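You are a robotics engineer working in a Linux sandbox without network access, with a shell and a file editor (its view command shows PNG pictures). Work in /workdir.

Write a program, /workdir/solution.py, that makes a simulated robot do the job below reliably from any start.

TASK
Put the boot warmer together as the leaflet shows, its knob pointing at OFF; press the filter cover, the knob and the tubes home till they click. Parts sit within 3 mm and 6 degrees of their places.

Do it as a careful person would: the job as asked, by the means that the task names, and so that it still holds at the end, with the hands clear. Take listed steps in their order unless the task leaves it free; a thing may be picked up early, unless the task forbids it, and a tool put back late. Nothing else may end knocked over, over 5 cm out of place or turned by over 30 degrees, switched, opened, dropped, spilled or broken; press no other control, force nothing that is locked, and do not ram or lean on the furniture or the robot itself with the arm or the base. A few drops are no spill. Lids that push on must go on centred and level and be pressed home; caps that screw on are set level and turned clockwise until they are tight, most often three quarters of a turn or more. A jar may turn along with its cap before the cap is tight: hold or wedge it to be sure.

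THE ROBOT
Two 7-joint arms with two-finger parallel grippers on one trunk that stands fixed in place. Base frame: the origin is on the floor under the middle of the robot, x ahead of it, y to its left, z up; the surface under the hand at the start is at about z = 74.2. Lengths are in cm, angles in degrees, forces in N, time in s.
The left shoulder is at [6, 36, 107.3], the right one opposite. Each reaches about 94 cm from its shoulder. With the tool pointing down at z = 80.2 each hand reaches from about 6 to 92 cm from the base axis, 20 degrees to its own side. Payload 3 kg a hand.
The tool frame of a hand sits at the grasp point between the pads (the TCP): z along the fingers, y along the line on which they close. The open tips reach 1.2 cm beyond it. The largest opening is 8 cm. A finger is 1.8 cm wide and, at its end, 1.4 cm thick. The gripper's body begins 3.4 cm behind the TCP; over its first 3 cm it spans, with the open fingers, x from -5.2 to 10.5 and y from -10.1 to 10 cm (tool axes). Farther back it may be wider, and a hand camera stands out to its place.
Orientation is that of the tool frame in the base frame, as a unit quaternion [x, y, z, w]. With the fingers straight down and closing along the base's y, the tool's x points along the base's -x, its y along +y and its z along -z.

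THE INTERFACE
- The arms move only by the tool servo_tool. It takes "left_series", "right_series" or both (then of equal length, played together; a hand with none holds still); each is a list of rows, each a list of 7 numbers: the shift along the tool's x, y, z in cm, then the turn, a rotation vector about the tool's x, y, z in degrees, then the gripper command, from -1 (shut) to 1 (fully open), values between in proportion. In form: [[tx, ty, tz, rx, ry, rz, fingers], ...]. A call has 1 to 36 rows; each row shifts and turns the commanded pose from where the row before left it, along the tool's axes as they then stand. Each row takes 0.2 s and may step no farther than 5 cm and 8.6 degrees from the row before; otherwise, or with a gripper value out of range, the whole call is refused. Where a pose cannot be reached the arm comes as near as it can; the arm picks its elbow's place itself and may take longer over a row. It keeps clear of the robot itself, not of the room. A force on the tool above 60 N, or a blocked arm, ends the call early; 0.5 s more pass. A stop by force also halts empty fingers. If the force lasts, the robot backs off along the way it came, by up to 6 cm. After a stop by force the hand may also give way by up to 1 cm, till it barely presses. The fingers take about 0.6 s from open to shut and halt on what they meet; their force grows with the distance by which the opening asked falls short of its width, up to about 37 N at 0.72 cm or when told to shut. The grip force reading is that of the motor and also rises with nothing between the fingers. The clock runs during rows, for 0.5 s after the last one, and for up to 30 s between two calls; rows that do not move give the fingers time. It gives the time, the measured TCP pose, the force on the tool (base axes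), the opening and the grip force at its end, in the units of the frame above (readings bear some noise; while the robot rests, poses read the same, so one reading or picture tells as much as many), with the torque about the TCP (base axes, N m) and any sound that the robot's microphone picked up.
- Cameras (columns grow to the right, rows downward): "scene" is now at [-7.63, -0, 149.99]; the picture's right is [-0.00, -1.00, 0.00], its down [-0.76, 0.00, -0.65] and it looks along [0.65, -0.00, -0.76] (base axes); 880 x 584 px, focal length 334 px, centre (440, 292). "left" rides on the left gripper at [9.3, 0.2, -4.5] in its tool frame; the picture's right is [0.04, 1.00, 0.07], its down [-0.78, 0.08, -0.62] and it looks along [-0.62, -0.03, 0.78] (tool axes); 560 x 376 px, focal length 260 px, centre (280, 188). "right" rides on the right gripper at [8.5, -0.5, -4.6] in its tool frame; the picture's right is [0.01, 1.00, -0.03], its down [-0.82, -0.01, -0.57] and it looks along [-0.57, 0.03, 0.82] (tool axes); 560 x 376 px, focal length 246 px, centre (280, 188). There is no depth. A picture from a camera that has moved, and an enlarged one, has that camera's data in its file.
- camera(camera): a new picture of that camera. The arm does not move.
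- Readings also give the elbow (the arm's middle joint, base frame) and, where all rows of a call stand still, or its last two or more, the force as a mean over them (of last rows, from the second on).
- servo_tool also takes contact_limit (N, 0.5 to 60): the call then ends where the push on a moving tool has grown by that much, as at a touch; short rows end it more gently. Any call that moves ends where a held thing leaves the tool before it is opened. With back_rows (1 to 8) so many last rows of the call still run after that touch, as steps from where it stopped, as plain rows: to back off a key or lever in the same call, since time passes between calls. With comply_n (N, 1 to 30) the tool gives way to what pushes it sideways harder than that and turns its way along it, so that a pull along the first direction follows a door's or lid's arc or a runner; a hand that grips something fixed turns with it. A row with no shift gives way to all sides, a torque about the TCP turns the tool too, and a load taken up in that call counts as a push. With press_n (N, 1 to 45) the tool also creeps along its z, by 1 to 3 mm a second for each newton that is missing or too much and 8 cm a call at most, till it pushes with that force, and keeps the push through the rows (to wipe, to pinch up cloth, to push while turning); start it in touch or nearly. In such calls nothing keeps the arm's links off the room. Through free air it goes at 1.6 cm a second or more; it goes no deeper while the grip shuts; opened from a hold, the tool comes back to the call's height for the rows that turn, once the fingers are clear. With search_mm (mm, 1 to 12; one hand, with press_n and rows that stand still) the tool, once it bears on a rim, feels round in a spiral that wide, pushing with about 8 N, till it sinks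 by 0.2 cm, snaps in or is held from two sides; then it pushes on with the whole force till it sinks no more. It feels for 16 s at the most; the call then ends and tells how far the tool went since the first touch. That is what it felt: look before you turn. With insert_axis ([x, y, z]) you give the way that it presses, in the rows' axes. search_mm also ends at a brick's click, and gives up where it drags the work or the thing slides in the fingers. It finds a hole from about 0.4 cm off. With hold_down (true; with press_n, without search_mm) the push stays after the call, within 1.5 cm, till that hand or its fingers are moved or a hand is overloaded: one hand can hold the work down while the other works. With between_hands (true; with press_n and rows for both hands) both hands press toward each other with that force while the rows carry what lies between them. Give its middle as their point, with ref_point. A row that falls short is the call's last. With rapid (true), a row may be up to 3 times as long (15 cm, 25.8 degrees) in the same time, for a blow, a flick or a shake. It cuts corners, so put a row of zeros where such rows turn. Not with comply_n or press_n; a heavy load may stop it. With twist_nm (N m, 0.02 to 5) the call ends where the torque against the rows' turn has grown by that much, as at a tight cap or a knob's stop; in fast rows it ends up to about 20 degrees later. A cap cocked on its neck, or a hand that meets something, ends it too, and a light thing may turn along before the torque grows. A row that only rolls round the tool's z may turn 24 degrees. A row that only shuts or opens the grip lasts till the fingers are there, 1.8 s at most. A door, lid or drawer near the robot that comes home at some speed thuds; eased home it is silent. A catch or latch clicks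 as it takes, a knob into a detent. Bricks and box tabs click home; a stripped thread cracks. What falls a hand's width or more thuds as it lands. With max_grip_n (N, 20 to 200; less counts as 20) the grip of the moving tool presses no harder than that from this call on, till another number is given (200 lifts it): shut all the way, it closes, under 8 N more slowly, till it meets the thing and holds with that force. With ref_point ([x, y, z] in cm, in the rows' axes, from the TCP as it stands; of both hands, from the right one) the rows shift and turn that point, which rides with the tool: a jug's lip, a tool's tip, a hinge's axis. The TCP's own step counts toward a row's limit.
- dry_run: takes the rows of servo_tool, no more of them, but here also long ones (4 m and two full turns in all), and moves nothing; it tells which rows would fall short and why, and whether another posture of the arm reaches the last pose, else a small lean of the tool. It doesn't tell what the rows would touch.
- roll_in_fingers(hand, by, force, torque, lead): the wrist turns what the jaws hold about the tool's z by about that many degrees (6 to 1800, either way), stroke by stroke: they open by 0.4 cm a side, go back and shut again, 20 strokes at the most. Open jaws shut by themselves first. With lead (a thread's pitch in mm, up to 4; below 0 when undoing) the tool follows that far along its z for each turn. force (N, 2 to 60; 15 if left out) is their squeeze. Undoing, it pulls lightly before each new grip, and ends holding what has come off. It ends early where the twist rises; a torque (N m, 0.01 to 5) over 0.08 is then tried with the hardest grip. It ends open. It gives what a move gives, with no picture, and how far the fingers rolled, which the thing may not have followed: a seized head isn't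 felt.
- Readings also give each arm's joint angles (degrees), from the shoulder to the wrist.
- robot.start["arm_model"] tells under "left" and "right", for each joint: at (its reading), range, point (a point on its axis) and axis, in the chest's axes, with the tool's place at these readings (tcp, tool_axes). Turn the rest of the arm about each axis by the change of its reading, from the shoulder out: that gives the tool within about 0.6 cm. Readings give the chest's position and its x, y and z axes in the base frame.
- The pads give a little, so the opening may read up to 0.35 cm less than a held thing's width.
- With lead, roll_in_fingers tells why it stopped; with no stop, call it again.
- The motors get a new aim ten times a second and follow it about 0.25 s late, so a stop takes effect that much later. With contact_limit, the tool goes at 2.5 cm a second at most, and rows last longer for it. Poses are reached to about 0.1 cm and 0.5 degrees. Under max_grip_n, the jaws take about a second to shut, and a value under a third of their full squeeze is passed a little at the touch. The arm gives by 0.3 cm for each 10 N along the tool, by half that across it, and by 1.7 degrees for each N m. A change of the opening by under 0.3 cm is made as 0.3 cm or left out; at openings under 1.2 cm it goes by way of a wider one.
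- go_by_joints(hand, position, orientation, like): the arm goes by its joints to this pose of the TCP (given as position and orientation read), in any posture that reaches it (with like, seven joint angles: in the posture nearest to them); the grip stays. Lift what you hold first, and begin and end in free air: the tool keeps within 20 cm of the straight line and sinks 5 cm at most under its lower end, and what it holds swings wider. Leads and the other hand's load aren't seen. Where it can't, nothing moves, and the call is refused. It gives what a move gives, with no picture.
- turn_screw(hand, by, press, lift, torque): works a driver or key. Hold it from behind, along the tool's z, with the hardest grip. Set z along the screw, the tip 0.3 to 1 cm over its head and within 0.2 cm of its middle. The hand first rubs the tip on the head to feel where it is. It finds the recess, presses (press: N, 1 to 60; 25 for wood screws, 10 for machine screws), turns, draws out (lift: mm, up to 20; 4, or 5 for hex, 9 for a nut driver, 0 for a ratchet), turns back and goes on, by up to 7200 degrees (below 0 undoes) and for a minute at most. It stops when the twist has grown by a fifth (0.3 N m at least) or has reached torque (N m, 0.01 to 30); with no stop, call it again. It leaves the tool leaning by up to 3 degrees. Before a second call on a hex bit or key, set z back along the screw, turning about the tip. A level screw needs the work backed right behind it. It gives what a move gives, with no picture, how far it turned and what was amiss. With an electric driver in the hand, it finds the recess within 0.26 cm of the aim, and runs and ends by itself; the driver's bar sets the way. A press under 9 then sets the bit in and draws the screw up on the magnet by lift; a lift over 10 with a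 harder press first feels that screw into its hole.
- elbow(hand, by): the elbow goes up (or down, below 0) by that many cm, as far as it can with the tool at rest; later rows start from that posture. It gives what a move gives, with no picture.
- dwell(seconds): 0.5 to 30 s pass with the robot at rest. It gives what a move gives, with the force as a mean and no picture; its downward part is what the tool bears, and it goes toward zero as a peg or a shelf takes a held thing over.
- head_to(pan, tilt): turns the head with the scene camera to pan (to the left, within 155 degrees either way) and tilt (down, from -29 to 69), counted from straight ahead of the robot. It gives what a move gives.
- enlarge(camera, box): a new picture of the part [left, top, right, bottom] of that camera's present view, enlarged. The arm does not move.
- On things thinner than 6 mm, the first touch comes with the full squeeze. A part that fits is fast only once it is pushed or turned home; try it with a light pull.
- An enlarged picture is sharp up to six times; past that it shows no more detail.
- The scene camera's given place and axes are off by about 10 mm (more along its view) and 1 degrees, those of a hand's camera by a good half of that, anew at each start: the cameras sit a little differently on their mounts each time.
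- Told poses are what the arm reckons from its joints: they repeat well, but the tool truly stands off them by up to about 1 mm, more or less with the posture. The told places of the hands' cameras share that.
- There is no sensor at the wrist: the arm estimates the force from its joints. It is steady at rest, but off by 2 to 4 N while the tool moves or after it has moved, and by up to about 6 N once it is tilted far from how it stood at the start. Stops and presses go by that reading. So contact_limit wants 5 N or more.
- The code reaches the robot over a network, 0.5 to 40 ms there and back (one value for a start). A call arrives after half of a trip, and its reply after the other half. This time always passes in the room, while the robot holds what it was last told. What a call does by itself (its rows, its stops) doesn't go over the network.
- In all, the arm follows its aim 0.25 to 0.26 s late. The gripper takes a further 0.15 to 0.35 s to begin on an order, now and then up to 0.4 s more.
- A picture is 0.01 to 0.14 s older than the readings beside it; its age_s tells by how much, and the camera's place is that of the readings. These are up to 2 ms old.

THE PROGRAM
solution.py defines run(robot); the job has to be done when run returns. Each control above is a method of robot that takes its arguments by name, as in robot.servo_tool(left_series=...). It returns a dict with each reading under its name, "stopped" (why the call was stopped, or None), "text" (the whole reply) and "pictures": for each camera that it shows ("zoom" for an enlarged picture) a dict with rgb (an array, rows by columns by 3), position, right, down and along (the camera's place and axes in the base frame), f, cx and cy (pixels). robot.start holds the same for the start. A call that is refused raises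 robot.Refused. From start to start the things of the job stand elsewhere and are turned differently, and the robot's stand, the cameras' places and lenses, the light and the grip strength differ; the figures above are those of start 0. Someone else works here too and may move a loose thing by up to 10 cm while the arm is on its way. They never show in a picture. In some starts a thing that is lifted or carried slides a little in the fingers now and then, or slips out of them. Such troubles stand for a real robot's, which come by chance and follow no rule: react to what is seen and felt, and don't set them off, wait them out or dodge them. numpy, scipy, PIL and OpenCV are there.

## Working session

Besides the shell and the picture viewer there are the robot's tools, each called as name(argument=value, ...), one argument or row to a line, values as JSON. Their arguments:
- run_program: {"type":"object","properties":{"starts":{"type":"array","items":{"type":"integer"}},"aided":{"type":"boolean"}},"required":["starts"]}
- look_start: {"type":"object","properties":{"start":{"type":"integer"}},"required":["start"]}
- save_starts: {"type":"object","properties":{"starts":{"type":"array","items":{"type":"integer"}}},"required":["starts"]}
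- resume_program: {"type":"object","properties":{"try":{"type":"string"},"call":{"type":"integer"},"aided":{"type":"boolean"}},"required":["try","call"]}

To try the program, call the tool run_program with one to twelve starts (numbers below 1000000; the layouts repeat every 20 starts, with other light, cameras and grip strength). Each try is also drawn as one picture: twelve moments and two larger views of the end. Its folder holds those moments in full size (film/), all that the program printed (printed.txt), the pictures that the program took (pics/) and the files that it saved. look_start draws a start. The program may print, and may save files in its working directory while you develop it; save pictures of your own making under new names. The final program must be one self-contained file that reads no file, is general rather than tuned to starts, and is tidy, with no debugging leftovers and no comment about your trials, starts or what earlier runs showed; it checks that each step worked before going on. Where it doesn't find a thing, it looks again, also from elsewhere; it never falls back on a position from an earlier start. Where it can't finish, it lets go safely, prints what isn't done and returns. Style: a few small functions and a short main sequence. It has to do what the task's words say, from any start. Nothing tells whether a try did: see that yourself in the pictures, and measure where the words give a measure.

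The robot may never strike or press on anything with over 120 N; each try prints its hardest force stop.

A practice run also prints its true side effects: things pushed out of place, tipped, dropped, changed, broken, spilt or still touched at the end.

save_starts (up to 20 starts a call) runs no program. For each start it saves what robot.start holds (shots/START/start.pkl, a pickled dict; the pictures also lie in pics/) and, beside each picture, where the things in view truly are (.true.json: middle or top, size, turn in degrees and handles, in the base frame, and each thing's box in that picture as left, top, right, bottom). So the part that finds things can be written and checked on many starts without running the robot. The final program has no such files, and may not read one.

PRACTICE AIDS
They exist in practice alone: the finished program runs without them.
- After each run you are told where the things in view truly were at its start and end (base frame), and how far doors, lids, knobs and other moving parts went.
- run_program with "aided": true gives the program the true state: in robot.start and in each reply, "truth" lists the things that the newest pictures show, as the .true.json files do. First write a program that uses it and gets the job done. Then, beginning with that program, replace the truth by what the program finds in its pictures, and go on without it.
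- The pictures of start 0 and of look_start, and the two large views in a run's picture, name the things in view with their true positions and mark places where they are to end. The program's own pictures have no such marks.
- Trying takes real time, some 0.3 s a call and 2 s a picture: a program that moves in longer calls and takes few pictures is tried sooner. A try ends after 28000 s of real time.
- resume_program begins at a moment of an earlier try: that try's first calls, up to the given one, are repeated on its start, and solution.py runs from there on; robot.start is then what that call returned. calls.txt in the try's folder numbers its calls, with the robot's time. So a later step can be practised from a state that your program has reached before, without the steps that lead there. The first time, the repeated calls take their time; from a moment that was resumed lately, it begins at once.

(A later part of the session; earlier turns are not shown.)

```bash
cd /workdir && cat src/e_find.py src/g_robot.py src/h_bench.py
```

```text
# ---------------------------------------------------------------- finding things

ON_TABLE, ADRIFT = (1, 1, 0, 0, 0, 10), (1, 1, 1, 3, 3, 5)
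SURE, LIKELY = 0.5, 0.35
ENOUGH = {"felt": 0.6, "cover": 0.6, "knob": 0.62, "tube": 0.5, "cup": 0.7, "nozzle": 0.65}


def square(centre, radius, step):
    """A level grid of points about the centre."""
    count = max(1, round(2 * radius / step))
    line = (np.arange(count) - (count - 1) / 2) * step
    return centre + np.stack(np.meshgrid(line, line, 0, indexing="ij"), -1).reshape(-1, 3)


def refined(kind, pose, view, spread=ON_TABLE, reaches=(0.7, 0.5, 0.3, 0.2, 0.1)):
    """The pose near this one in which the part's edges lie best on the picture's."""
    return nudged(pose, fit_edges(lambda x: [(kind, nudged(pose, x), view)], spread, reaches))


def aimed(knob, pose, view):
    """The knob's pose turned so that its pointer lies on the red mark, and whether there is such a mark."""
    angles = np.radians(np.arange(0, 360, 2))
    rays = -np.c_[np.cos(angles), np.sin(angles), 0 * angles][:, None] * np.linspace(0.4, 1, 6)[:, None] * knob.scale
    red = view.sample(view.project(apply(pose, rays + knob.middle)), view.warmth).mean(axis=1)
    red -= np.median(red)
    mark = np.maximum(red - red.max() / 2, 0) @ np.exp(1j * angles)
    return pose @ turn(z=np.angle(mark, deg=True)), red.max() > 0.08


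def share_shown(kind, pose, view):
    return view.shows(apply(pose, kind.inner_points)).mean()


def edge_support(shape, pose, view):
    """From 0 to 1: how much of the shape's visible edges the picture bears out."""
    points, normals, lengths = visible_edges(shape, pose, view)
    if len(points) < 8:
        return 0.0
    pixels = view.project(apply(pose, points))
    slack = max(0.7, 0.05 * view.focal / view.depth(place_of(pose)))
    met = view.sample(pixels[:, None] + np.linspace(-slack, slack, 5)[:, None] * normals[:, None], view.crisp)
    return np.average(np.einsum("nkd,nd->nk", met, doubled(normals)).max(axis=1).clip(0), weights=lengths)


def support(kind, pose, view):
    """From 0 to 1: how well edges and colours bear out that the part is there, as far as the view shows it."""
    inner = apply(pose, kind.inner_points)
    inner = inner[view.shows(inner)]
    if len(inner) < 5:
        return 0.0
    colour = view.sample(view.project(inner), view.coloured(*COLOURS[kind.name])).mean()
    return edge_support(kind, pose, view) * np.interp(colour, (0.6, 0.95) if kind.name == "felt" else (0, 0.7), (0, 1))


def share_bluer(kind, pose, view):
    """The share of the part's edges along which it is bluer than what shows beside it."""
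    points, normals, lengths = visible_edges(kind, pose, view)
    pixels, gap = view.project(apply(pose, points)), 0.6 * normals * view.focal / view.depth(place_of(pose))
    own = np.median(view.sample(view.project(apply(pose, kind.inner_points)), view.warmth))
    beside = np.maximum(view.sample(pixels + gap, view.warmth), view.sample(pixels - gap, view.warmth))
    return lengths @ (beside > own + 0.015) / max(lengths.sum(), 1)


def settled(kind, pose, view, spread=ON_TABLE):
    """The support for the part near this pose, and its refined pose."""
    pose, doubt = refined(kind, pose, view, spread), 1.0
    if kind.name == "knob":
        pose = refined(kind, aimed(kind, pose, view)[0], view, spread, (0.3, 0.2, 0.1))
        pose, marked = aimed(kind, pose, view)
        doubt = 1.0 if marked or apply(inverse(pose), place_of(view.pose))[2] < 0 else 0.5
    return doubt * support(kind, pose, view), pose


def guesses(kind, rests, view, centre, radius, bodies=(), step=0.45):
    """Rough scores and poses of the part within a level square about the centre, outside these bodies."""
    depth = norm(centre - place_of(view.pose))
    grain = view.grain(max(1.2, 0.38 * step * view.focal / depth))
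    colour = view.coloured(*COLOURS[kind.name]) * view.open
    width = int(kind.size[1] * 1.4 * view.focal / depth) + 1
    promise = np.minimum(cv2.blur(colour, (width, width)) / 0.12, cv2.blur(norm(grain), (width, width)) / 0.06)
    tile = 2 * radius / np.ceil(2 * radius / (0.22 * depth))
    for middle, (rest, period) in itertools.product(square(centre, radius, tile), rests):
        offsets = square(np.zeros(3), tile / 2, step)
        spots = place_of(kind.resting(rest, middle)) + offsets
        offsets = offsets[(view.sample(view.project(spots), promise) > 1) & view.shows(spots) & (least_gaps(bodies, spots) > 0.5)]
        for yaw in np.arange(0, max(period, 1), 200 * step / kind.size.max()) if len(offsets) else []:
            pose = kind.resting(turn(z=yaw) @ rest, middle)
            score = shifted_scores(kind, pose, offsets, view, grain, colour)
            for best in np.argsort(-score)[:12]:
                yield score[best], shift(*offsets[best]) @ pose


def shifted_scores(kind, pose, offsets, view, grain, colour):
    points, runs = kind.outline(apply(inverse(pose), place_of(view.pose)))
    along = view.project(apply(pose, points + runs / 2)) - view.project(apply(pose, points - runs / 2))
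    lengths = np.cumsum(norm(along))
    chosen = np.searchsorted(lengths, np.linspace(0, lengths[-1], 56, endpoint=False))
    met = view.sample(view.project(apply(pose, points[chosen]) + offsets[:, None]), grain)
    inner = view.sample(view.project(apply(pose, kind.inner_points[:12]) + offsets[:, None]), colour)
    return -np.einsum("nkd,kd->n", met, doubled(unit(along[chosen]))) / 56 * np.minimum(inner.mean(axis=1) / 0.7, 1)


def likeliest(kind, scored_poses, count):
    """The best poses, leaving out those that only repeat a better one."""
    chosen = []
    for _, pose in sorted(scored_poses, key=lambda guess: -guess[0]):
        if all(distance(pose, other) > kind.size[1] / 2 or pose[2, :3] @ other[2, :3] < 0.9 for other in chosen):
            chosen.append(pose)
            if len(chosen) == count:
                break
    return chosen


def best_of(scored):
    return max(scored, key=lambda entry: entry[0], default=(0, None))


def find_base(view, centre, radius, scales):
    """The support, pose and scale of the base about this point of the table."""
    found = [(0, None, None)]
    for kind in (Kind("base", scale) for scale in scales):
        for pose in likeliest(kind, guesses(kind, RESTS["base"], view, centre, radius, step=0.9), 1):
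            for start in (pose, pose @ turn(z=180)):
                x = fit_edges(lambda x: [(kind, sized(nudged(start, x), 1 + x[6]), view)],
                              (*ON_TABLE, np.std(scales)), (1.2, 0.8, 0.5, 0.3, 0.2))
                found.append((support(kind, sized(nudged(start, x), 1 + x[6]), view), nudged(start, x),
                              kind.scale * (1 + x[6])))
    return best_of(found)


def followed(things, view, radius, yaws=(0,)):
    """The level motion, within this radius and by one of these yaws, after which the things lie best on the view."""
    offsets, pivot = square(np.zeros(3), radius, 0.3), shift(*place_of(things[0].pose))
    grain = view.grain(max(1.2, 0.2 * view.focal / view.depth(place_of(pivot))))
    colours = {thing.kind: view.coloured(*COLOURS[thing.kind.name]) for thing in things}
    found = []
    for motion in (pivot @ turn(z=yaw) @ inverse(pivot) for yaw in yaws):
        scores = sum(shifted_scores(thing.kind, motion @ thing.pose, offsets, view, grain, colours[thing.kind])
                     * thing.kind.size.max() for thing in things)
        found.append((scores.max(), shift(*offsets[scores.argmax()]) @ motion))
    return best_of(found)[1]


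def calibration(base, pose, views, middle_height=None):
    """From (camera, view) pairs that show the base: the least support, its pose and scale, the cameras' corrections."""
    cameras = sorted({camera for camera, _ in views})

    def corrections(x):
        return {camera: shift(*c[:3]) @ turn(*c[3:]) for camera, c in zip(cameras, x[7:].reshape(-1, 6))}

    def model(x):
        return [(base, sized(nudged(pose, x), 1 + x[6]), view.at(view.pose @ corrections(x)[camera]))
                for camera, view in views]

    spread = np.r_[2, 2, 1 if middle_height is None else 0, 0, 0, 3, 0.03,
                   np.repeat([1.0 if camera == "scene" else 0.5 for camera in cameras], 6)]
    x = np.zeros(len(spread))
    x[2] = 0 if middle_height is None else middle_height - pose[2, 3]
    for radius in (6, 2, 0.5):
        matches = [match_edges(base, refined(base, followed([Thing(base, there)], view, radius) @ there, view, ADRIFT), view, 0.1)
                   for _, there, view in model(x)]
        for tolerance in (1, 0.3, 0.1):
            x = improved(x, model, matches, spread, tolerance)
    return min(support(*triple) for triple in model(x)), nudged(pose, x), base.scale * (1 + x[6]), corrections(x)


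def foot_line(view, beyond):
    """The ends of the nearest long edge of paper that runs across the table beyond this point, or None."""
    across, ahead = np.meshgrid(np.arange(-60, 90.0), np.arange(7, 55, 0.2))
    paper = cv2.dilate(view.coloured((-0.2, 1.5), (-0.2, 0.3)), np.ones((12, 1)), anchor=(0, 11))
    edges = view.crisp * np.roll(paper, 4, axis=0)[..., None]
    found = []
    for yaw in np.arange(-20, 20, 0.5):
        points = apply(shift(*beyond) @ turn(z=yaw), np.dstack([ahead, across, 0 * ahead]))
        pixels = view.project(points)
        met = -np.sum(view.sample(pixels, edges) * doubled(unit(pixels[:, 1:2] - pixels[:, :1])), axis=2)
        total = np.cumsum(np.where(view.shows(points), np.maximum(met, 0) - 0.5, 0.001), axis=1)
        gain = total - np.minimum.accumulate(total, axis=1)
        for row in np.flatnonzero(gain.max(axis=1) > 9):
            last = gain[row].argmax()
            ends = points[row, [total[row, :last].argmin(), last]]
            found.append((gain[row, last] - ends[:, 0].mean(), ends))
    return best_of(found)[1]


def clutter_discs(view, centre):
    """Middles and radii of discs that cover the rough things on the table about the centre."""
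    count, step = 220, 0.5
    points = square(centre, count * step / 2, step).reshape(count, count, 3)
    pixels = view.project(points)
    energy = blurred(edge_energy(view.colours), 1.5)
    roughness = cv2.medianBlur((4 * np.sqrt(np.abs(energy[..., 2] - norm(energy[..., :2])))).astype(np.uint8), 15)
    rough = np.float32(roughness > 2.5 * np.median(roughness) + 2)
    foreign = view.shows(points) & (view.sample(pixels, view.coloured((-0.3, 0.6), (-0.2, 0.2))) < 0.5)
    radii = cv2.distanceTransform(cv2.medianBlur(foreign.astype(np.uint8), 5), cv2.DIST_L2, 5) * step
    radii = np.minimum(radii, 9) * view.sample(pixels, rough).round()
    while radii.max() > 1.8:
        middle, radius = points.reshape(-1, 3)[radii.argmax()], radii.max()
        radii[norm(points - middle) < 0.8 * radius] = 0
        yield middle, radius


# ---------------------------------------------------------------- the robot

class Trouble(Exception):
    """A step did not work; looking again and trying anew may help."""


def attempt(step, *arguments, **options):
    """Do a step; tell whether it went through, and print why if it did not."""
    try:
        step(*arguments, **options)
    except Trouble as trouble:
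        print(f"Setback: {trouble}.")
        return False
    return True


class Link:
    """The connection to the robot, with its latest readings and a count of the clicks heard."""

    def __init__(self, robot):
        self.robot, self.readings, self.clicks = robot, dict(robot.start), 0

    def call(self, control, **arguments):
        try:
            reply = getattr(self.robot, control)(**arguments)
        except self.robot.Refused as why:
            raise Trouble(f"{control} was refused: {why}") from why
        self.readings.update(reply)
        self.clicks += bool(re.search("heard:.*(snap|click)", reply["text"]))
        return reply


class Camera:
    """The scene camera, or the one that rides on an arm."""

    def __init__(self, link, name, arm=None):
        self.link, self.name, self.arm = link, name, arm
        self.whole = View(link.call("camera", camera=name)["pictures"][name])
        self.mount = inverse(self.carrier()) @ self.whole.pose
        self.correction, self.table_tone = np.eye(4), 0

    def carrier(self):
        return self.arm.pose if self.arm else np.eye(4)

    def picture(self, points):
        """A picture, enlarged as far as these points stay in it."""
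        size = self.whole.size
        pixels = np.clip(self.whole.at(self.carrier() @ self.mount @ self.correction).project(points), 0, size)
        half = size * max(np.max(np.ptp(pixels, axis=0) / size), 1 / 6) / 2
        middle = np.clip((pixels.min(axis=0) + pixels.max(axis=0)) / 2, half, size - half)
        box = [int(round(value)) for value in np.r_[middle - half, middle + half]]
        return self.link.call("enlarge", camera=self.name, box=box)["pictures"]["zoom"]

    def look(self, points):
        view = View(self.picture(points), self.correction, self.table_tone)
        return view.past(apply(self.arm.pose, hand_bodies(self.arm.width))) if self.arm else view


class Arm:
    """One arm with its gripper and camera. `load` is the part that it holds, `hold` that part's pose in the tool's frame."""

    def __init__(self, link, hand):
        self.link, self.hand = link, hand
        chest = shift(*link.readings["chest position"])
        chest[:3, :3] = np.transpose(link.readings["chest axes"])
        self.kinematics = Kinematics(link.readings["arm_model"][hand], chest)
        side = np.sign(self.kinematics.shoulder[1])
        self.parking = shift(*self.kinematics.shoulder + [30, 16 * side, 7]) @ pointing_down(20 * side)
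        self.opening, self.load, self.hold = OPEN, None, None
        self.camera = Camera(link, hand, self)

    @property
    def pose(self):
        pose = shift(*self.link.readings[f"{self.hand}_position"])
        pose[:3, :3] = Rotation.from_quat(self.link.readings[f"{self.hand}_orientation"]).as_matrix()
        return pose

    @property
    def joints(self):
        return np.array(self.link.readings[f"{self.hand}_joint angles"])

    @property
    def width(self):
        return self.link.readings[f"{self.hand}_grip_width"]

    def servo(self, steps, **options):
        """Play these rows with the present opening; tell why they were stopped, if they were."""
        rows = [[*map(float, step), 2 * float(self.opening) / OPEN - 1] for step in steps]
        for first in range(0, len(rows), 36):
            series = {f"{self.hand}_series": rows[first:first + 36]}
            stopped = self.link.call("servo_tool", **series, **options)["stopped"]
            if self.load and ("left the tool" in (stopped or "") or self.width < 1):
                part, self.load = self.load, None
                self.grip(self.opening)
                self.load = part if self.width > self.opening + 1 else None
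                raise Trouble(f"the {part.kind.name} slipped")
            if stopped:
                return stopped
        return None

    def follow(self, poses, step=3.5, **options):
        steps = []
        for start, end in zip([self.pose, *poses], poses):
            twist = turn_between(start, end)
            count = int(max(distance(start, end) / step, norm(twist) / 8)) + 1
            way = (place_of(end) - place_of(start)) / count
            steps += [np.r_[way @ (start @ turn(*twist * k / count))[:3, :3], twist / count] for k in range(count)]
        return self.servo(steps, **options)

    def is_at(self, goal, within):
        return distance(self.pose, goal) < within and norm(turn_between(self.pose, goal)) < 6 * within

    def move(self, goal):
        """Go straight to the goal, and put right what is left of the way."""
        for _ in range(3):
            if not self.is_at(goal, 0.25) and self.follow([goal], step=1.5):
                break
        if not self.is_at(goal, 0.4):
            raise Trouble(f"the {self.hand} arm did not get to its goal")

    def feel(self, goal, step=0.3, force=6):
        """Go slowly toward the goal; tell whether a touch ended the move."""
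        return bool(self.follow([goal], step, contact_limit=force))

    def press(self, force, **options):
        """Push straight down."""
        self.servo(np.zeros((12, 6)), press_n=force, insert_axis=(-self.pose[2, :3]).tolist(), **options)

    def grip(self, opening, **options):
        self.opening = min(opening, OPEN)
        self.servo(np.zeros((2, 6)), **options)

    def let_go(self):
        self.load = None
        self.grip(self.width + RELEASE)

    def go_by_joints(self, joints):
        goal = self.kinematics.forward(joints)[0]
        self.link.call("go_by_joints", hand=self.hand, position=place_of(goal).tolist(), like=joints.tolist(),
                       orientation=Rotation.from_matrix(goal[:3, :3]).as_quat().tolist())


# ---------------------------------------------------------------- what stands on the table

class Body(namedtuple("Body", "pose half round")):
    """A box or an upright cylinder to keep clear of."""

    def gaps(self, points):
        local = np.abs((points - place_of(self.pose)) @ self.pose[:3, :3])
        if self.round:
            local[..., 0], local[..., 1] = np.hypot(local[..., 0], local[..., 1]), -np.inf
        return norm(np.maximum(local - self.half, 0)) + np.minimum((local - self.half).max(axis=-1), 0)

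    def grown(self, margin):
        return self._replace(half=self.half + margin)

    @property
    def corners(self):
        return apply(self.pose, list(itertools.product(*[(-half, half) for half in self.half])))


class Thing:
    """The base or a part, with its pose and, once it is fitted, its seat."""

    def __init__(self, kind, pose, seat=None):
        self.kind, self.pose, self.seat = kind, pose, seat

    @property
    def upright(self):
        return abs(self.pose[2, 2]) > 0.7

    @property
    def buckles(self):
        """Whether it would buckle in a firm grip from above."""
        return self.kind.name == "felt" and self.upright

    @property
    def body(self):
        return Body(self.pose, self.kind.size / 2, self.kind.round)

    @property
    def corners(self):
        return apply(self.pose, self.kind.corners)


class Bench:
    """The robot's arms and cameras, and all that is known of the table."""

    def __init__(self, robot):
        self.link = Link(robot)
        self.arms = [Arm(self.link, hand) for hand in HANDS]
        self.scene = Camera(self.link, "scene")
        self.kinds, self.base, self.parts = {}, None, []
        self.leaflets, self.clutter, self.footing = [], [], []
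        self.refuted, self.doubts = [], []

    def set_base(self, pose, scale):
        self.kinds = {name: Kind(name, scale) for name in SOLIDS}
        self.base, self.parts = Thing(self.kinds["base"], pose), []

    def base_motion(self, view, rough=np.eye(4), spread=ON_TABLE):
        """The support for the base in this view, and the motion that it has made, which is about the rough one."""
        view = view.past(apply(rough, part.corners) for part in self.fitted)
        score, pose = settled(self.base.kind, rough @ self.base.pose, view, spread)
        return score, pose @ inverse(self.base.pose)

    def move_base(self, motion):
        for thing in [self.base] + self.fitted:
            thing.pose = motion @ thing.pose

    def on_base(self, spot, height):
        return self.base.pose @ shift(*np.r_[spot, height] * self.base.kind.scale - self.base.kind.middle)

    def seat_pose(self, seat):
        return self.on_base(seat.spot, seat.floor) @ shift(*self.kinds[seat.name].middle)

    def slide(self, seat):
        """How far above its seat a part is let go: the frame stops the fingertips, and the tube stops the palm."""
        depth = (seat.rim - seat.floor) * self.base.kind.scale
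        return depth - {"felt": 0.35, "cup": 4.4}.get(seat.name, depth)

    def depth(self, seat):
        """How far below the seat's rim the hand takes the part."""
        return (seat.rim - seat.floor) * self.base.kind.scale - self.slide(seat)

    def carrier(self, seat):
        """The fitted tube or the base on which the seat is."""
        return next((part for part in self.fitted if part.seat[:2] == ("tube", seat.spot) and part.seat != seat), self.base)

    def supposing(self, gone=None, *added, filled=()):
        """The bench as it would be without one part, with these others, and with these seats filled."""
        bench = copy.copy(self)
        bench.parts = [part for part in self.parts if part is not gone]
        bench.parts += [Thing(self.kinds[seat.name], self.seat_pose(seat), seat)
                        for seat in self.open_seats() if seat in filled] + list(added)
        return bench

    @property
    def centre(self):
        """The point of the table under the base."""
        return place_of(self.on_base((0, 0), 0))

    @property
    def fitted(self):
        return [part for part in self.parts if part.seat]

    def loose(self, *names):
        return [part for part in self.parts if not part.seat and (part.kind.name in names or not names)]

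    def is_on_table(self, part):
        return bool(part.corners[:, 2].min() < self.centre[2] + 0.5)

    def open_seats(self):
        return [seat for seat in SEATS if all(part.seat != seat for part in self.parts)]

    def missing(self, name):
        held = [arm.load for arm in self.arms if arm.load]
        return sum(seat.name == name for seat in SEATS) - sum(part.kind.name == name for part in self.parts + held)

    def base_bodies(self):
        scale = self.base.kind.scale
        return [Body(self.on_base((0, 0), DECK / 2), np.r_[self.base.kind.size[:2], DECK * scale] / 2, False),
                *[Body(self.on_base(socket, DECK), np.array([2.08, 2.08, SOCKET_TOP - DECK]) * scale, True)
                  for socket in SOCKETS]]

    def bodies(self, *left_out):
        """The things on the table whose shape is known."""
        return self.base_bodies() + self.leaflets + [part.body for part in self.parts if part not in left_out]

    def obstacles(self, *left_out):
        table = Body(shift(*self.centre - 5 * UP), np.array([200, 200, 5]), False)
        return [table, *self.clutter, *self.bodies(*left_out)]

    def note_footing(self):
        self.footing += [*self.base.body.corners, *[place_of(thing.pose) for thing in self.parts + self.clutter],
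                         *[corner for leaflet in self.leaflets for corner in leaflet.corners[[0, 2]]]]

    def has_footing(self, point):
        """Whether the point lies among places where things have stood, and so on the table."""
        hull = cv2.convexHull(np.float32(self.footing)[:, :2].copy())
        return cv2.pointPolygonTest(hull, tuple(map(float, point[:2])), False) >= 0

    def unhidden(self, view, pose, *left_out):
        """The view without the things that stand in front of this pose."""
        eye, height = place_of(view.pose), pose[2, 3] - self.centre[2]
        things = [part for part in self.parts if part not in left_out] + self.base_bodies() * bool(height < DECK)
        nearer = [thing for thing in things
                  if norm((place_of(thing.pose) - eye)[:2]) < norm((place_of(pose) - eye)[:2]) - 0.5]
        return view.past(thing.corners for thing in nearer + self.leaflets * bool(height < 2.5))


def least_gaps(bodies, points):
    """For each point, how far it is from the nearest of these bodies."""
    middle = points.reshape(-1, 3).mean(axis=0)
    reach = norm(points - middle).max() + 12
    return np.min([np.full(points.shape[:-1], 12.0)] + [body.gaps(points) for body in bodies if body.gaps(middle) < reach], axis=0)
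```

```bash
cd /workdir && cat src/i_plan.py src/j_survey.py; cat dev/lg.py
```

```text
# ---------------------------------------------------------------- planning

HOVER, ALOFT = 6.5, 14
Station = namedtuple("Station", "cost arm tool joints")
Target = namedtuple("Target", "goals obstacles hover seat")
Transfer = namedtuple("Transfer", "cost part width pick target")


def robot_bodies(arm):
    """What the arm has to keep clear of on the robot: its own foot and the other arm, parked."""
    shoulder, mirror = arm.kinematics.shoulder, [1, -1, 1]
    return [Body(shift(*shoulder - 25 * UP), np.array([13, 13, 25]), True),
            Body(shift(*shoulder * mirror), np.array([15, 15, 45]), True),
            Body(shift(*place_of(arm.parking) * mirror + 15 * UP), np.array([14, 14, 19]), True)]


def clearances(arm, obstacles, joints, on_tool, offsets=(0,)):
    """For each posture and each sphere on the arm: its least gap to anything while it is shifted by these offsets."""
    middles, radii = arm_spheres(arm.kinematics, joints, on_tool)
    return np.min([least_gaps(obstacles + robot_bodies(arm), middles + offset) for offset in offsets], axis=0) - radii


def stations(arm, obstacles, tools, opening, ways=(HOVER * UP,)):
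    """For each tool pose: what it costs the arm to work there and along these ways from there, and its posture."""
    _, first, back = np.unique(np.round(tools, 2).reshape(-1, 16) + 0.0, axis=0, return_index=True, return_inverse=True)
    goals = np.array(tools)[first]
    joints, reached = arm.kinematics.solve(goals)
    for way in ways:
        reached &= arm.kinematics.solve(shift(*way) @ goals, joints)[1]
    offsets = np.vstack([subdivided([0 * way, way], step=2.5) for way in ways])
    gaps = clearances(arm, obstacles, joints, hand_spheres(opening), offsets)
    lean = np.arccos(np.clip(-goals[:, 2, 2], -1, 1))
    cost = (2 * lean + 3 * lean ** 2 + 0.3 * np.sum(np.maximum(1.5 - gaps, 0) ** 2, axis=1)
            + arm.kinematics.strain(joints) + np.where(reached & (gaps.min(axis=1) > 0.1), 0, np.inf))
    return [Station(cost[k], arm, tool, joints[k]) for tool, k in zip(tools, back.ravel())]


def workable(options):
    return sorted((option for option in options if option.cost < np.inf), key=lambda option: option.cost)


def cheapest(options):
    return next(iter(workable(options)), None)


def heading_of(part):
    """The yaw of a lying part's axis, or of an upright part's length."""
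    return yaw_of(part.pose if part.upright else part.pose @ turn(y=90))


def grasps(part, cramped):
    """The tool poses that can take the part, under the width that it has between the fingers.
    Those for a cramped place grip higher up and lean in more ways."""
    kind, axes = part.kind, part.pose[:3, :3]
    height, middle = kind.half_extent(axes[2]), shift(*place_of(part.pose)) @ turn(z=heading_of(part))
    if part.buckles:
        return {kind.size[1]: [middle @ turn(z=yaw) @ shift(0.35, 0, kind.middle[2] + 0.3) @ pointing_down(0, pitch)
                               for yaw in (0, 180) for pitch in np.arange(-30, 31, 7.5)]}
    tips = max(0.35 - height, height - 3.7) if part.upright else max(height - 4, -1.1)
    tips += cramped * (0.8 if kind.name == "cover" else 0.5)
    yaws = range(0, 360, 15 if kind.round and part.upright else 90)
    rolls = (-14, -7, 0, 7, 14) if cramped and kind.name == "tube" and not part.upright else (0,)
    found = {}
    for yaw, pitch, roll in itertools.product(yaws, np.arange(-30, 46, 7.5 if cramped else 15), rolls):
        frame = middle @ turn(z=yaw) @ turn(x=roll)
        length, width = (2 * kind.half_extent(axis @ axes) for axis in frame[:3, :2].T)
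        level = tips + (np.abs(turn(y=pitch)[2, :3]) @ [0.9, 0, 1.2] if part.upright else 1.2)
        ends = [0] if part.upright or length < 6.4 else [np.sign(pitch)] if abs(pitch) > 15 else [-1, 0, 1]
        if width < OPEN - 1:
            found.setdefault(round(width, 1), []).extend(
                frame @ shift(end * (length / 2 - 2.2), 0, level) @ pointing_down(0, pitch) for end in ends)
    return found


def picks(bench, part, tiers=(False, True)):
    """The part's widths, each with stations from which one arm can take it across that width."""
    for cramped, arm in itertools.product(tiers, bench.arms):
        for width, tools in grasps(part, cramped).items():
            if found := workable(stations(arm, bench.obstacles(part), tools, min(width + SLACK, OPEN))):
                yield width, found


def seat_target(bench, seat):
    goals = raised(bench.seat_pose(seat), bench.slide(seat)) @ bench.kinds[seat.name].symmetries()
    beneath = [part for part in bench.fitted if part.seat.spot == seat.spot]
    return Target(goals, bench.obstacles(*beneath), bench.depth(seat) + 4.5, seat)


def table_target(bench, part, height=0):
    return Target(raised(part.pose, height) @ part.kind.symmetries(), bench.obstacles(), HOVER, None)


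def placings(arm, holds, width, target):
    """For each way to hold a part, the best station that brings it to the target, or None."""
    tools = target.goals @ inverse(np.array(holds))[:, None]
    owners, columns = np.nonzero(tools[..., 2, 2] < 0.1)
    if not len(owners):
        return [None] * len(holds)
    found = stations(arm, target.obstacles, tools[owners, columns], width + RELEASE, (target.hover * UP,))
    return [cheapest(found[k] for k in np.flatnonzero(owners == owner)) for owner in range(len(holds))]


def transfer(bench, part, targets):
    """The best way to bring the part to one of the targets, or None."""
    options = []
    for cramped in (False, True):
        for (width, found), target in itertools.product(picks(bench, part, [cramped]), targets):
            ends = placings(found[0].arm, [inverse(pick.tool) @ part.pose for pick in found], width, target)
            options += [Transfer(pick.cost + end.cost + 5 * cramped, part, width, pick, target)
                        for pick, end in zip(found, ends) if end]
        if options and cheapest(options).cost < 12:
            break
    return cheapest(options)


def route(arm, obstacles, joints):
    """The postures along the lowest way to these joint angles that keeps clear of the obstacles."""
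    on_tool = hand_spheres(arm.width)
    if arm.load:
        on_tool = np.vstack([on_tool, np.insert(apply(arm.hold, arm.load.kind.inner_points), 3, 0.5, axis=1)])
    lifted = []
    for end in (arm.joints, joints):
        pose = arm.kinematics.forward(end)[0]
        back = unit((arm.kinematics.shoulder - place_of(pose)) * [1, 1, 0])
        lifts = [shift(*up * UP + inward * back) @ pose for up, inward in ((6, 0), (13, 0), (22, 0), (14, 9), (28, 14))]
        lifted.append([end, *arm.kinematics.solve(lifts, end)[0]])
    options = []
    for i, j in sorted(itertools.product(range(6), repeat=2), key=sum):
        path = subdivided([arm.joints, lifted[0][i], lifted[1][j], joints], [2, 2, 1.5, 1.5, 1, 1, 1], 6)
        gaps = clearances(arm, obstacles, path, on_tool).min(axis=1)
        gone = np.cumsum(np.r_[0, norm(np.diff(path, axis=0))])
        wanted = np.minimum(np.minimum(gaps[0] + 0.05 * gone, gaps[-1] + 0.05 * (gone[-1] - gone)) - 0.3, 3)
        options.append(((gaps - wanted).min(), path))
        if options[-1][0] > 0:
            break
    return best_of(options)[1]


def travel(station, obstacles, height=0):
    """Bring the arm to the station, or to this height above it, in a posture in which it can work there."""
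    arm, goal = station.arm, raised(station.tool, height)
    (joints, joints_aloft), _ = arm.kinematics.solve([goal, raised(goal, ALOFT)], station.joints)
    path = route(arm, obstacles, joints)
    if arm.follow([*arm.kinematics.forward(path[1:-1])[0], goal]):
        raise Trouble(f"the {arm.hand} arm was stopped on its way")
    working, reached = arm.kinematics.solve([station.tool], arm.joints)
    if not (arm.is_at(goal, 3) and reached[0] and clearances(arm, obstacles, working, np.zeros((0, 4))).min() > -1):
        arm.follow([raised(arm.pose, ALOFT)])
        arm.go_by_joints(joints_aloft)
    arm.move(goal)


def park(arm, obstacles):
    """Take the arm up and aside, out of the scene camera's view, elbow and all."""
    if not arm.is_at(arm.parking, 1):
        (joints,), _ = arm.kinematics.solve([arm.parking])
        travel(Station(0, arm, arm.parking, joints), obstacles)
        if np.abs(arm.joints - joints).max() > 30:
            attempt(arm.go_by_joints, joints)


def go_to(bench, station, height=0, opening=None, obstacles=None):
    """Park the other arm, set the fingers and travel to the station."""
    obstacles = obstacles or bench.obstacles()
    for arm in bench.arms:
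        if arm is not station.arm:
            park(arm, obstacles)
    if opening:
        station.arm.opening = min(opening, OPEN)
    travel(station, obstacles, height)


def viewpoints(arm, obstacles, point, ranges, asides=(0,)):
    """The stations from which the arm's camera has the point at these ranges, so far aside in its picture."""
    tools = []
    for yaw, pitch, away, aside in itertools.product(range(0, 360, 30), (-25, 0, 35), ranges, asides):
        sight = apply(arm.camera.mount, away * unit(np.array([aside, -0.1, 1])))
        tools.append(shift(*point) @ pointing_down(yaw, pitch) @ shift(*-sight))
    return workable(stations(arm, obstacles, tools, OPEN, ways=(-2 * UP,)))


# ---------------------------------------------------------------- looking round

WORK_RADIUS, TALLEST_PART, FINGERTIPS = 45, 17, 1.2
TRUNK = Body(np.eye(4), np.array([19, 25, 150]), False)


def ball(centre, radius):
    return centre + radius * unit(np.array(list(itertools.product((-1, 0, 1), repeat=3))))


def slab(point, height):
    """A body that covers the whole table up to this height above the point."""
    return Body(shift(*point), np.array([200, 200, height]), False)


def work_area(centre):
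    return square(centre + [0, 5, 0], WORK_RADIUS, 5) * [0.7, 1, 1] + centre * [0.3, 0, 0]


def see_leaflets(bench, view):
    """Note the leaflets as boards that lean back from their foot lines."""
    bench.leaflets = []
    view = view.past(thing.corners for thing in [bench.base] + bench.parts)
    while len(bench.leaflets) < 3 and (ends := foot_line(view, bench.centre)) is not None:
        x, y, _ = ends[1] - ends[0]
        foot = shift(*ends.mean(axis=0)) @ turn(z=np.degrees(np.arctan2(-x, y)))
        half = np.array([12, max(np.hypot(x, y) / 2 + 1, 20), 15.5])
        bench.leaflets.append(Body(foot @ turn(y=18) @ shift(half[0], 0, half[2]), half, False))
        view = view.past([bench.leaflets[-1].grown(2).corners])


def see_clutter(bench, view):
    view = view.past(thing.corners for thing in [bench.base] + bench.parts + bench.leaflets)
    bench.clutter = [Body(shift(*middle), np.array([radius, radius, 2 + radius]), True)
                     for middle, radius in clutter_discs(view, bench.centre)]


def finds(bench, kind, rests, view, centre, radius):
    """Such parts, resting like this, at the places that nothing else takes up, with their scores."""
    taken = bench.bodies() + [leaflet.grown([0, 20, 0]) for leaflet in bench.leaflets] + [TRUNK]
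    view = kind.clearest(view)
    unexplained = view.past(part.corners for part in bench.loose())
    rough = guesses(kind, rests[kind.name], view, centre, radius, taken)
    for pose in likeliest(kind, rough, 24 if kind.name == "tube" else 10):
        clear_view = bench.unhidden(unexplained, pose)
        score, pose = settled(kind, pose, clear_view)
        score *= min(1, share_shown(kind, pose, clear_view) / (0.6 if rests is RESTS else 1))
        score *= 0.8 ** sum(other.kind is kind and distance(other.pose, pose) < 1 for other in bench.refuted)
        if kind.name == "tube":
            score *= np.interp(share_bluer(kind, pose, clear_view), (0.45, 0.75), (0.7, 1))
        if np.percentile(least_gaps(bench.bodies(), apply(pose, kind.inner_points)), 20) > 0:
            yield score, Thing(kind, pose)


def add_parts(bench, view, centre, radius):
    """Search the view for the parts that are not accounted for: the easiest to see and the usual rests first."""
    for rests, name in itertools.product((RESTS, ODD_RESTS), ("cover", "cup", "nozzle", "knob", "tube", "felt")):
        while bench.missing(name):
            score, part = best_of(finds(bench, bench.kinds[name], rests, view, centre, radius))
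            if score < ENOUGH[name]:
                break
            bench.parts.append(part)


def still_there(bench, part, view):
    kind, view = part.kind, bench.unhidden(part.kind.clearest(view), part.pose, part)
    return (share_shown(kind, part.pose, view) < 0.6
            or support(kind, refined(kind, part.pose, view, reaches=(0.4, 0.3, 0.2)), view) > LIKELY)


def track_base(bench, view):
    """Follow the base, in case it has been moved."""
    score, motion = bench.base_motion(view)
    if score < 0.75:
        rough = followed([bench.base] + bench.fitted, view, 13, range(-40, 41, 5))
        score, motion = best_of([(score, motion), bench.base_motion(view, rough)])
    if score < SURE:
        raise Trouble("the base is not to be seen")
    if norm(apply(motion, bench.base.corners) - bench.base.corners).max() > 0.15:
        bench.move_base(motion)
        bench.move_base(bench.base_motion(bench.scene.look(bench.base.corners))[1])


def look_round(bench):
    """Clear the scene camera's view and bring what is known of the table up to date."""
    for arm in bench.arms:
        park(arm, bench.obstacles())
    view = bench.scene.look(work_area(bench.centre))
    track_base(bench, view)
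    bench.parts = [part for part in bench.parts if part.seat or still_there(bench, part, view)]
    if not bench.fitted:
        see_leaflets(bench, view)
    add_parts(bench, view, bench.centre, WORK_RADIUS)
    if not bench.fitted:
        see_leaflets(bench, view)
    see_clutter(bench, view)


def look_from_above(bench, *names):
    """Search with the hands' cameras, on the base and round it, for such parts as the scene camera does not show."""
    for offset in ((0, 0, DECK * bench.base.kind.scale), (8, 16, 0), (8, -16, 0), (-15, 22, 0), (-15, -22, 0), (5, 40, 0)):
        point, obstacles = bench.centre + offset, bench.obstacles() + [slab(bench.centre, TALLEST_PART)]
        if not any(map(bench.missing, names)):
            break
        station = cheapest(option._replace(cost=option.cost + 30 * (option.tool @ arm.camera.mount)[2, 2])
                           for arm in bench.arms if not arm.load for option in viewpoints(arm, obstacles, point, (34, 45)))
        if station:
            go_to(bench, station, obstacles=obstacles)
            view = station.arm.camera.look(ball(point, 22))
            for level in {point[2], bench.centre[2]}:
                add_parts(bench, view, np.r_[point[:2], level], 12 if level > bench.centre[2] else 33)


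def base_views(bench, arm, count=5):
    """Pictures of the base that the arm's camera takes from stations as unlike each other as can be."""
    middle, outline = place_of(bench.base.pose), bench.base.body.grown([3, 3, 0]).corners
    obstacles = [slab(bench.centre, TALLEST_PART), *[leaflet.grown(4) for leaflet in bench.leaflets]]
    options = viewpoints(arm, obstacles, middle, (27, 38, 52), (-0.55, 0, 0.55))
    options = options[:max(20, len(options) * 2 // 3)]
    traits = np.array([np.r_[option.tool[:3, 0], option.tool[:3, 2], apply(inverse(option.tool), middle) / 25] for option in options])
    chosen = [0]
    while len(chosen) < count:
        chosen.append(norm(traits[:, None] - traits[chosen]).min(axis=1).argmax())
    pictures = []
    for station in sorted((options[k] for k in chosen), key=lambda option: option.joints[6]):
        if attempt(go_to, bench, station, obstacles=obstacles):
            pictures.append(arm.camera.picture(outline))
    if len(pictures) < 3:
        raise Trouble(f"the {arm.hand} camera got too few views of the base")
    park(arm, obstacles)
    table = square(bench.centre, 20, 1)
    arm.camera.table_tone = np.median([View(picture).past([outline]).tone_at(table) for picture in pictures], axis=0)
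    return [View(picture, table_tone=arm.camera.table_tone) for picture in pictures]


def calibrate(bench, views, deck_height=None):
    """Settle the base's pose, the kit's size and the cameras' corrections."""
    base = bench.base
    middle_height = deck_height and deck_height - DECK * base.kind.scale + base.kind.middle[2]
    score, pose, scale, corrections = calibration(base.kind, base.pose, views, middle_height)
    if score < LIKELY:
        raise Trouble("the pictures of the base do not agree")
    bench.set_base(pose, scale)
    for camera in [bench.scene] + [arm.camera for arm in bench.arms]:
        camera.correction = corrections[camera.name]


def touched_deck_height(bench):
    """The height of the base's top by a light touch, or None if no hand gets there."""
    spot = raised(bench.on_base((0, 1), DECK), FINGERTIPS + 0.5)
    tools = [spot @ pointing_down(yaw) for yaw in range(0, 360, 15)]
    station = cheapest(option for arm in bench.arms for option in stations(arm, bench.obstacles(), tools, 1.3))
    if not station:
        return None
    arm = station.arm
    go_to(bench, station, HOVER, opening=1.3)
    arm.move(raised(station.tool, 0.7))
    touched = arm.feel(raised(station.tool, -1.7), step=0.15)
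    height = arm.pose[2, 3] - FINGERTIPS
    arm.move(raised(station.tool, HOVER))
    park(arm, bench.obstacles())
    return height if touched and abs(height + FINGERTIPS + 0.5 - spot[2, 3]) < 0.8 else None


def get_bearings(bench):
    """Find the base, calibrate the cameras on it, and find the parts."""
    centre = np.array([60, 0, ROUGH_TABLE_HEIGHT])
    for arm in bench.arms:
        park(arm, [slab(centre, TALLEST_PART)])
    picture = bench.scene.picture(work_area(centre))
    bench.scene.table_tone = View(picture).tone_at(square(centre + [5, 15, 0], 20, 1))
    view = View(picture, table_tone=bench.scene.table_tone)
    score, pose, scale = find_base(view, centre, WORK_RADIUS, USUAL_SCALE * np.array([0.93, 1, 1.07]))
    if score < LIKELY:
        raise Trouble("the base is not to be seen")
    bench.set_base(pose, scale)
    see_leaflets(bench, view)
    views = [(arm.hand, view) for arm in bench.arms for view in base_views(bench, arm)]
    views.append(("scene", View(bench.scene.picture(bench.base.corners), table_tone=bench.scene.table_tone)))
    calibrate(bench, views)
    look_round(bench)
    calibrate(bench, views, touched_deck_height(bench))
    look_round(bench)
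    look_from_above(bench, *bench.kinds)
    look_round(bench)
    bench.note_footing()


from sim import *
np.set_printoptions(precision=2,suppress=True,linewidth=200)
def log(run):
    d=glob.glob(f'/workdir/runs/{run}')[0] if 'start' in run else glob.glob(f'/workdir/runs/{run}_*')[0]
    L=pickle.load(open(d+'/log.pkl','rb'))
    for e in L: e['run']=os.path.basename(d)
    return L
def pic_of(e): return dict(e['pic'],rgb=cv2.imdecode(e['pic']['rgb'],1))
def view_of(e):
    v=View(pic_of(e),e['cor'],e['tone'])
    return v.past(apply(e['tool'],hand_bodies(e['width']))) if e['cam']!='scene' else v
_B={}
def bench_at(e):
    if 'b' not in _B: _B['b']=Bench(Fake(0))
    b=copy.copy(_B['b']); b.set_base(e['base'],e['scale']); b.parts=[Thing(b.kinds[n],p,None if s is None else SEATS[s]) for n,p,s in e['parts']]
    b.leaflets=[Body(*x) for x in e['leaflets']]; b.clutter=[Body(*x) for x in e['clutter']]; return b
def drawn(e,things=None,r=7):
    im=draw(pic_of(e),[(Kind(n,e['scale']),p,view_of(e)) for n,p in (e['things'] if things is None else things)],r=r)
    im=cv2.resize(im,(560,376),interpolation=cv2.INTER_AREA) if e['cam']!='scene' else im
    cv2.putText(im,f"{e['run']} {e['n']} {e['tag']}",(5,18),0,.55,(0,255,0),2); return im
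if __name__=='__main__':
    ims=[]
    for a in sys.argv[1:]:
        run,ns=a.split(':'); L=log(run); ims+=[drawn(e) for n in ns.split(',') for e in L if str(e['n'])==n]
    sheet(ims,3 if ims[0].shape[1]<600 else 2,'/tmp/v.png')
```

```bash
cd /workdir && cat dev/debug.py; awk '$1>=140 && $1<=190' runs/026_start42/my.txt | cut -c1-220
```

```text
# ================= practice logging (not part of the final program)
import pickle as _pk, time as _time, traceback as _tb
np.set_printoptions(precision=2, suppress=True, linewidth=200)
_N = {'boot warmer base': 'base', 'felt filter': 'felt', 'filter cover': 'cover', 'timer knob': 'knob', 'air tube': 'tube', 'drip cup': 'cup', 'nozzle': 'nozzle'}
_S = dict(n=0, truth=[], pic=None, log=[], bench=None, depth=0, calls=[])
import builtins as _b
def print(*a):
    with open('my.txt', 'a') as f: _b.print(f"[{_S['n']}]", *a, file=f)
    if str(a[0]).startswith(('Not done', 'The boot', 'Trace', 'real')): _b.print(*a)
_p = print
_call = Link.call
def _logged(self, control, **kw):
    _S['n'] += 1
    r = _call(self, control, **kw)
    if r.get('pictures'):
        _S['pic'] = list(r['pictures'].values())[0]; _S['truth'] = r.get('truth', [])
    hand = kw.get('hand') or ('left' if 'left_series' in kw else 'right')
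    opts = {k: v for k, v in kw.items() if k in ('contact_limit', 'press_n', 'search_mm')}
    heard = re.findall('heard:.*', r['text'])
    odd = [l[:110] for l in r['text'].split('\n') if not re.match(r'(time_s|left_|right_|chest|head pan|heard|stops so far|stopped|\w+ joints allow)', l) and control in ('servo_tool', 'go_by_joints') and l.strip()]
    line = f"{control} {hand[0]} {opts} {(r.get('stopped') or '').split(';')[0][-60:]} {heard} pos {r.get(hand + '_position')} F {r.get(hand + '_ft_force')} w {r.get(hand + '_grip_width')}"
    _S['calls'].append(f"[{_S['n']}] t={r.get('time_s')} " + (line + ' | '.join(odd) if 'camera' not in kw else control + ' ' + kw['camera']))
    if (r.get('stopped') and 'as was asked' not in r['stopped']) or heard or control == 'go_by_joints' or 'search_mm' in opts: _p('!', line)
    return r
Link.call = _logged
def _true(name, pose):
    c = [t for t in _S['truth'] if _N.get(t['name']) == name and 'centre' in t]
    return min(c, key=lambda t: norm(np.array(t['centre']) - place_of(pose))) if c else None
def _err(name, pose):
    t = _true(name, pose)
    if not t: return ''
    per = {'felt': 180, 'cover': 180, 'knob': 360, 'base': 360}.get(name)
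    return f"err {place_of(pose) - t['centre']} tilt {tilt_of(pose):.1f}/{t['tilt']}" + (f" yaw {wrap(yaw_of(pose) - t['yaw'], per):.1f}" if per else '')
def _snap(tag, camera, things, **more):
    b = _S['bench']
    pic = dict(_S['pic']); pic['rgb'] = cv2.imencode('.png', pic['rgb'])[1]
    _S['log'].append(dict(n=_S['n'], tag=tag, pic=pic, cam=camera.name, cor=camera.correction, tone=camera.table_tone, truth=_S['truth'], things=things, scale=b.base.kind.scale,
                          base=b.base.pose, parts=[(p.kind.name, p.pose, p.seat and SEATS.index(p.seat)) for p in b.parts], leaflets=[tuple(x) for x in b.leaflets], clutter=[tuple(x) for x in b.clutter],
                          tool=camera.arm and camera.arm.pose, width=camera.arm and camera.arm.width, **more))
def _wrap(name, before=None, after=None):
    f = globals()[name]
    def g(*a, **k):
        memo = before(*a, **k) if before else None
        _S['scores'] = []; r = None
        try:
            r = f(*a, **k); return r
        finally:
            if after:
                try: after(r, memo, *a, **k)
                except Exception: _tb.print_exc()
    globals()[name] = g
_settled = settled
def settled(*a, **k):
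    r = _settled(*a, **k); _S.setdefault('scores', []).append(r[0]); return r
_sc = lambda: f"s{max(_S['scores'], default=0):.2f}"
def _a(r, m, b, views, h=None): _S['bench'] = b; _p('calibrate', h, f'scale {b.base.kind.scale:.3f}', place_of(b.base.pose), _err('base', b.base.pose), [(round(sum(t['size'][:2]) / 32, 3), t['foot_top_z']) for t in _S['truth'] if _N.get(t['name']) == 'base'], f'table {b.centre[2]:.2f}')
_wrap('calibrate', after=_a)
def _a(r, m, b):
    bad = [f"{p.kind.name} {_err(p.kind.name, p.pose)}" for p in b.parts + [b.base] if (t := _true(p.kind.name, p.pose)) and norm(place_of(p.pose) - t['centre']) > (.28 if p.seat or p is b.base else .7)]
    miss = [n for n in b.kinds if b.missing(n)]
    if bad or miss or not b.fitted: _p('look_round missing', miss, 'bad', bad, 'clutter', len(b.clutter))
    _snap('round', b.scene, [(p.kind.name, p.pose) for p in b.parts + [b.base]])
_wrap('look_round', after=_a)
def _a(r, m, b, view, c, rad):
    if rad < WORK_RADIUS:
        _p('above', [n for n in b.kinds if b.missing(n)]); _snap('above', min(b.arms, key=lambda a: distance(a.pose, view.pose)).camera, [(p.kind.name, p.pose) for p in b.parts], centre=c, radius=rad)
_wrap('add_parts', after=_a)
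_wrap('pick', lambda b, plan: _p('PICK', plan.part.kind.name, plan.pick.arm.hand, f'cost {plan.cost:.1f} lean {180 - tilt_of(plan.pick.tool):.0f}', place_of(plan.part.pose), 'to seat' if plan.target.seat else 'AWAY'))
_wrap('push', lambda b, plan: _p('PUSH', plan.part.kind.name, plan.way))
def _a(r, m, b, arm, part): _p(' close', _sc(), 'moved', place_of(part.pose) - place_of(m), _err(part.kind.name, part.pose)); _snap('close', arm.camera, [(part.kind.name, part.pose)], before=m)
_wrap('look_closely', lambda b, arm, part: part.pose, _a)
def _a(r, m, arm, view):
    _p(' hold', _sc(), f'w {arm.width}', 'slid', place_of(arm.hold) - place_of(m), m[:3, :3] @ turn_between(m, arm.hold), _err(arm.load.kind.name, arm.pose @ arm.hold)); _snap('hold', arm.camera, [(arm.load.kind.name, arm.pose @ arm.hold)], before=m)
_wrap('measure_hold', lambda arm, view: arm.hold, _a)
def _a(r, m, b, arm, seat, view, hiding):
    _p(' seat', _sc(), r is not None and (place_of(r) - place_of(b.seat_pose(seat)), turn_between(b.seat_pose(seat), r)))
_wrap('seat_in_view', after=_a)
_wrap('lower_into', after=lambda r, m, b, arm, seat, tool: _p(' lowered', place_of(arm.pose) - place_of(tool)))
def _a(r, m, b, arm, part, seat, proud=0):
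    pose = b.seat_pose(seat) if part.pose is None else part.pose
    _p(' precheck' if proud else ' inspect', _sc(), r, 'off', place_of(pose) - place_of(b.seat_pose(seat)), _err(part.kind.name, pose)); _snap('inspect', arm.camera, [(part.kind.name, pose)], seat=SEATS.index(seat))
_wrap('sits', after=_a)
for _name in ('firm_hold', 'light_hold'): _wrap(_name, after=lambda r, *a: _S['scores'].append(r[0]))
def _a(r, m, arm, obstacles):
    d = arm.joints - arm.kinematics.solve([arm.parking])[0][0]
    if not m: _S['calls'].append(f'parked {arm.hand} {d.round()}')
_wrap('park', lambda arm, obstacles: arm.is_at(arm.parking, 1), _a)
def _verdict():
    T = [t for t in _S['truth'] if t['name'] in _N]
    base = [t for t in T if _N[t['name']] == 'base']
    if not base: return
    base = base[0]; sc = sum(base['size'][:2]) / 32; out = []
    for seat in SEATS:
        goal = shift(*base['centre'][:2], base['foot_top_z'][0]) @ turn(z=base['yaw']) @ shift(*np.r_[seat.spot, seat.floor] * sc + Kind(seat.name, sc).middle)
        t = _true(seat.name, goal)
        if not t: out.append(seat.name + ' unseen'); continue
        d = norm(place_of(goal) - t['centre']); per = {'felt': 180, 'cover': 180, 'knob': 360}.get(seat.name, 1e-3)
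        a = max(abs(wrap(t['tilt'], 180)), abs(wrap(t['yaw'] - base['yaw'], per)))
        if d > 0.25 or a > 2.5: out.append(f'{seat.name} {d:.2f} {a:.0f}')
    _p('VERDICT', out, 'clicks', _S['bench'].link.clicks)
_run = run
def run(robot):
    t0 = _time.time()
    try: _run(robot)
    except Exception: print(_tb.format_exc())
    finally:
        try: _verdict()
        except Exception: print(_tb.format_exc())
        _pk.dump(_S['log'], open('log.pkl', 'wb')); open('mycalls.txt', 'w').write('\n'.join(_S['calls'])); print(f'real {_time.time() - t0:.0f} s, cpu {_time.process_time():.0f}')
```

```bash
cd /workdir && awk '$1>=172 && $1<=268' runs/026_start43/my.txt | cut -c1-220; echo; awk '$1>=275 && $1<=297' runs/026_start57/my.txt | cut -c1-220; echo;  awk '$1>=110 && $1<=205' runs/026_start54/my.txt | cut -c1-220; grep -h parked runs/026_*/mycalls.txt | head -40
```

```text
parked left [ 27.  -3. -21.  -0. -15.   2.  14.]
parked right [11. -1. -9.  0. -6.  0.  6.]
parked left [ 1.  0. -1.  0. -0. -0.  0.]
parked right [ 1. -0. -1.  0. -0. -0.  0.]
parked right [ 6.  0. -5. -0. -3.  0.  3.]
parked right [-4. -0.  3.  0.  2. -0. -2.]
parked right [ 5. -0. -4.  0. -3. -0.  3.]
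parked right [-18.  -1.  15.  -0.  10.   1.  -9.]
parked right [-16.  -1.  13.  -0.   9.   1.  -9.]
parked right [-22.  -2.  17.  -0.  12.   1. -12.]
parked left [ 7.  0. -5. -0. -4.  0.  4.]
parked right [-5. -0.  4. -0.  3. -0. -3.]
parked right [ 23.  -2. -19.  -1. -12.   2.  12.]
parked right [ 18.  -2. -15.   0. -10.   1.  10.]
parked right [ 14.  -1. -11.  -0.  -7.   1.   7.]
parked right [12. -1. -9. -0. -6.  1.  6.]
parked right [11. -1. -9.  0. -6. -0.  6.]
parked left [ 26.  -3. -20.  -0. -14.   2.  14.]
parked right [ 13.  -1. -10.  -0.  -7.   1.   7.]
parked left [ 1. -0. -1.  0. -1. -0.  0.]
parked right [ 1. -0. -1. -0. -0.  0.  0.]
parked right [ 6. -1. -5.  0. -3.  0.  3.]
parked left [ 15.  -1. -12.  -0.  -8.   1.   8.]
parked right [-2. -0.  1. -0.  1.  0. -1.]
parked right [-8. -0.  6. -0.  4. -0. -4.]
parked right [11. -1. -9.  0. -6.  0.  6.]
parked right [ 15.  -1. -12.  -0.  -8.   0.   7.]
parked right [ 9. -1. -7. -0. -5.  0.  5.]
parked left [ 13.  -0. -10.  -0.  -7.   1.   7.]
parked left [ 13.  -1. -11.  -0.  -7.   1.   7.]
parked left [10. -0. -8. -0. -5.  0.  5.]
parked right [-24.  -2.  19.  -0.  13.   2. -13.]
parked right [-20.  -2.  16.  -0.  11.   1. -11.]
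parked right [-12.  -1.   9.   0.   6.   0.  -6.]
parked right [-11.  -0.   9.  -0.   6.   0.  -6.]
parked left [ 12.  -1. -10.   0.  -6.   0.   6.]
parked right [-8. -0.  6.  0.  4. -0. -5.]
parked left [ 13.  -1. -10.  -0.  -7.   1.   6.]
parked right [-8. -1.  7.  0.  4.  0. -4.]
parked left [ 13.  -1. -10.  -0.  -7.   1.   7.]
```

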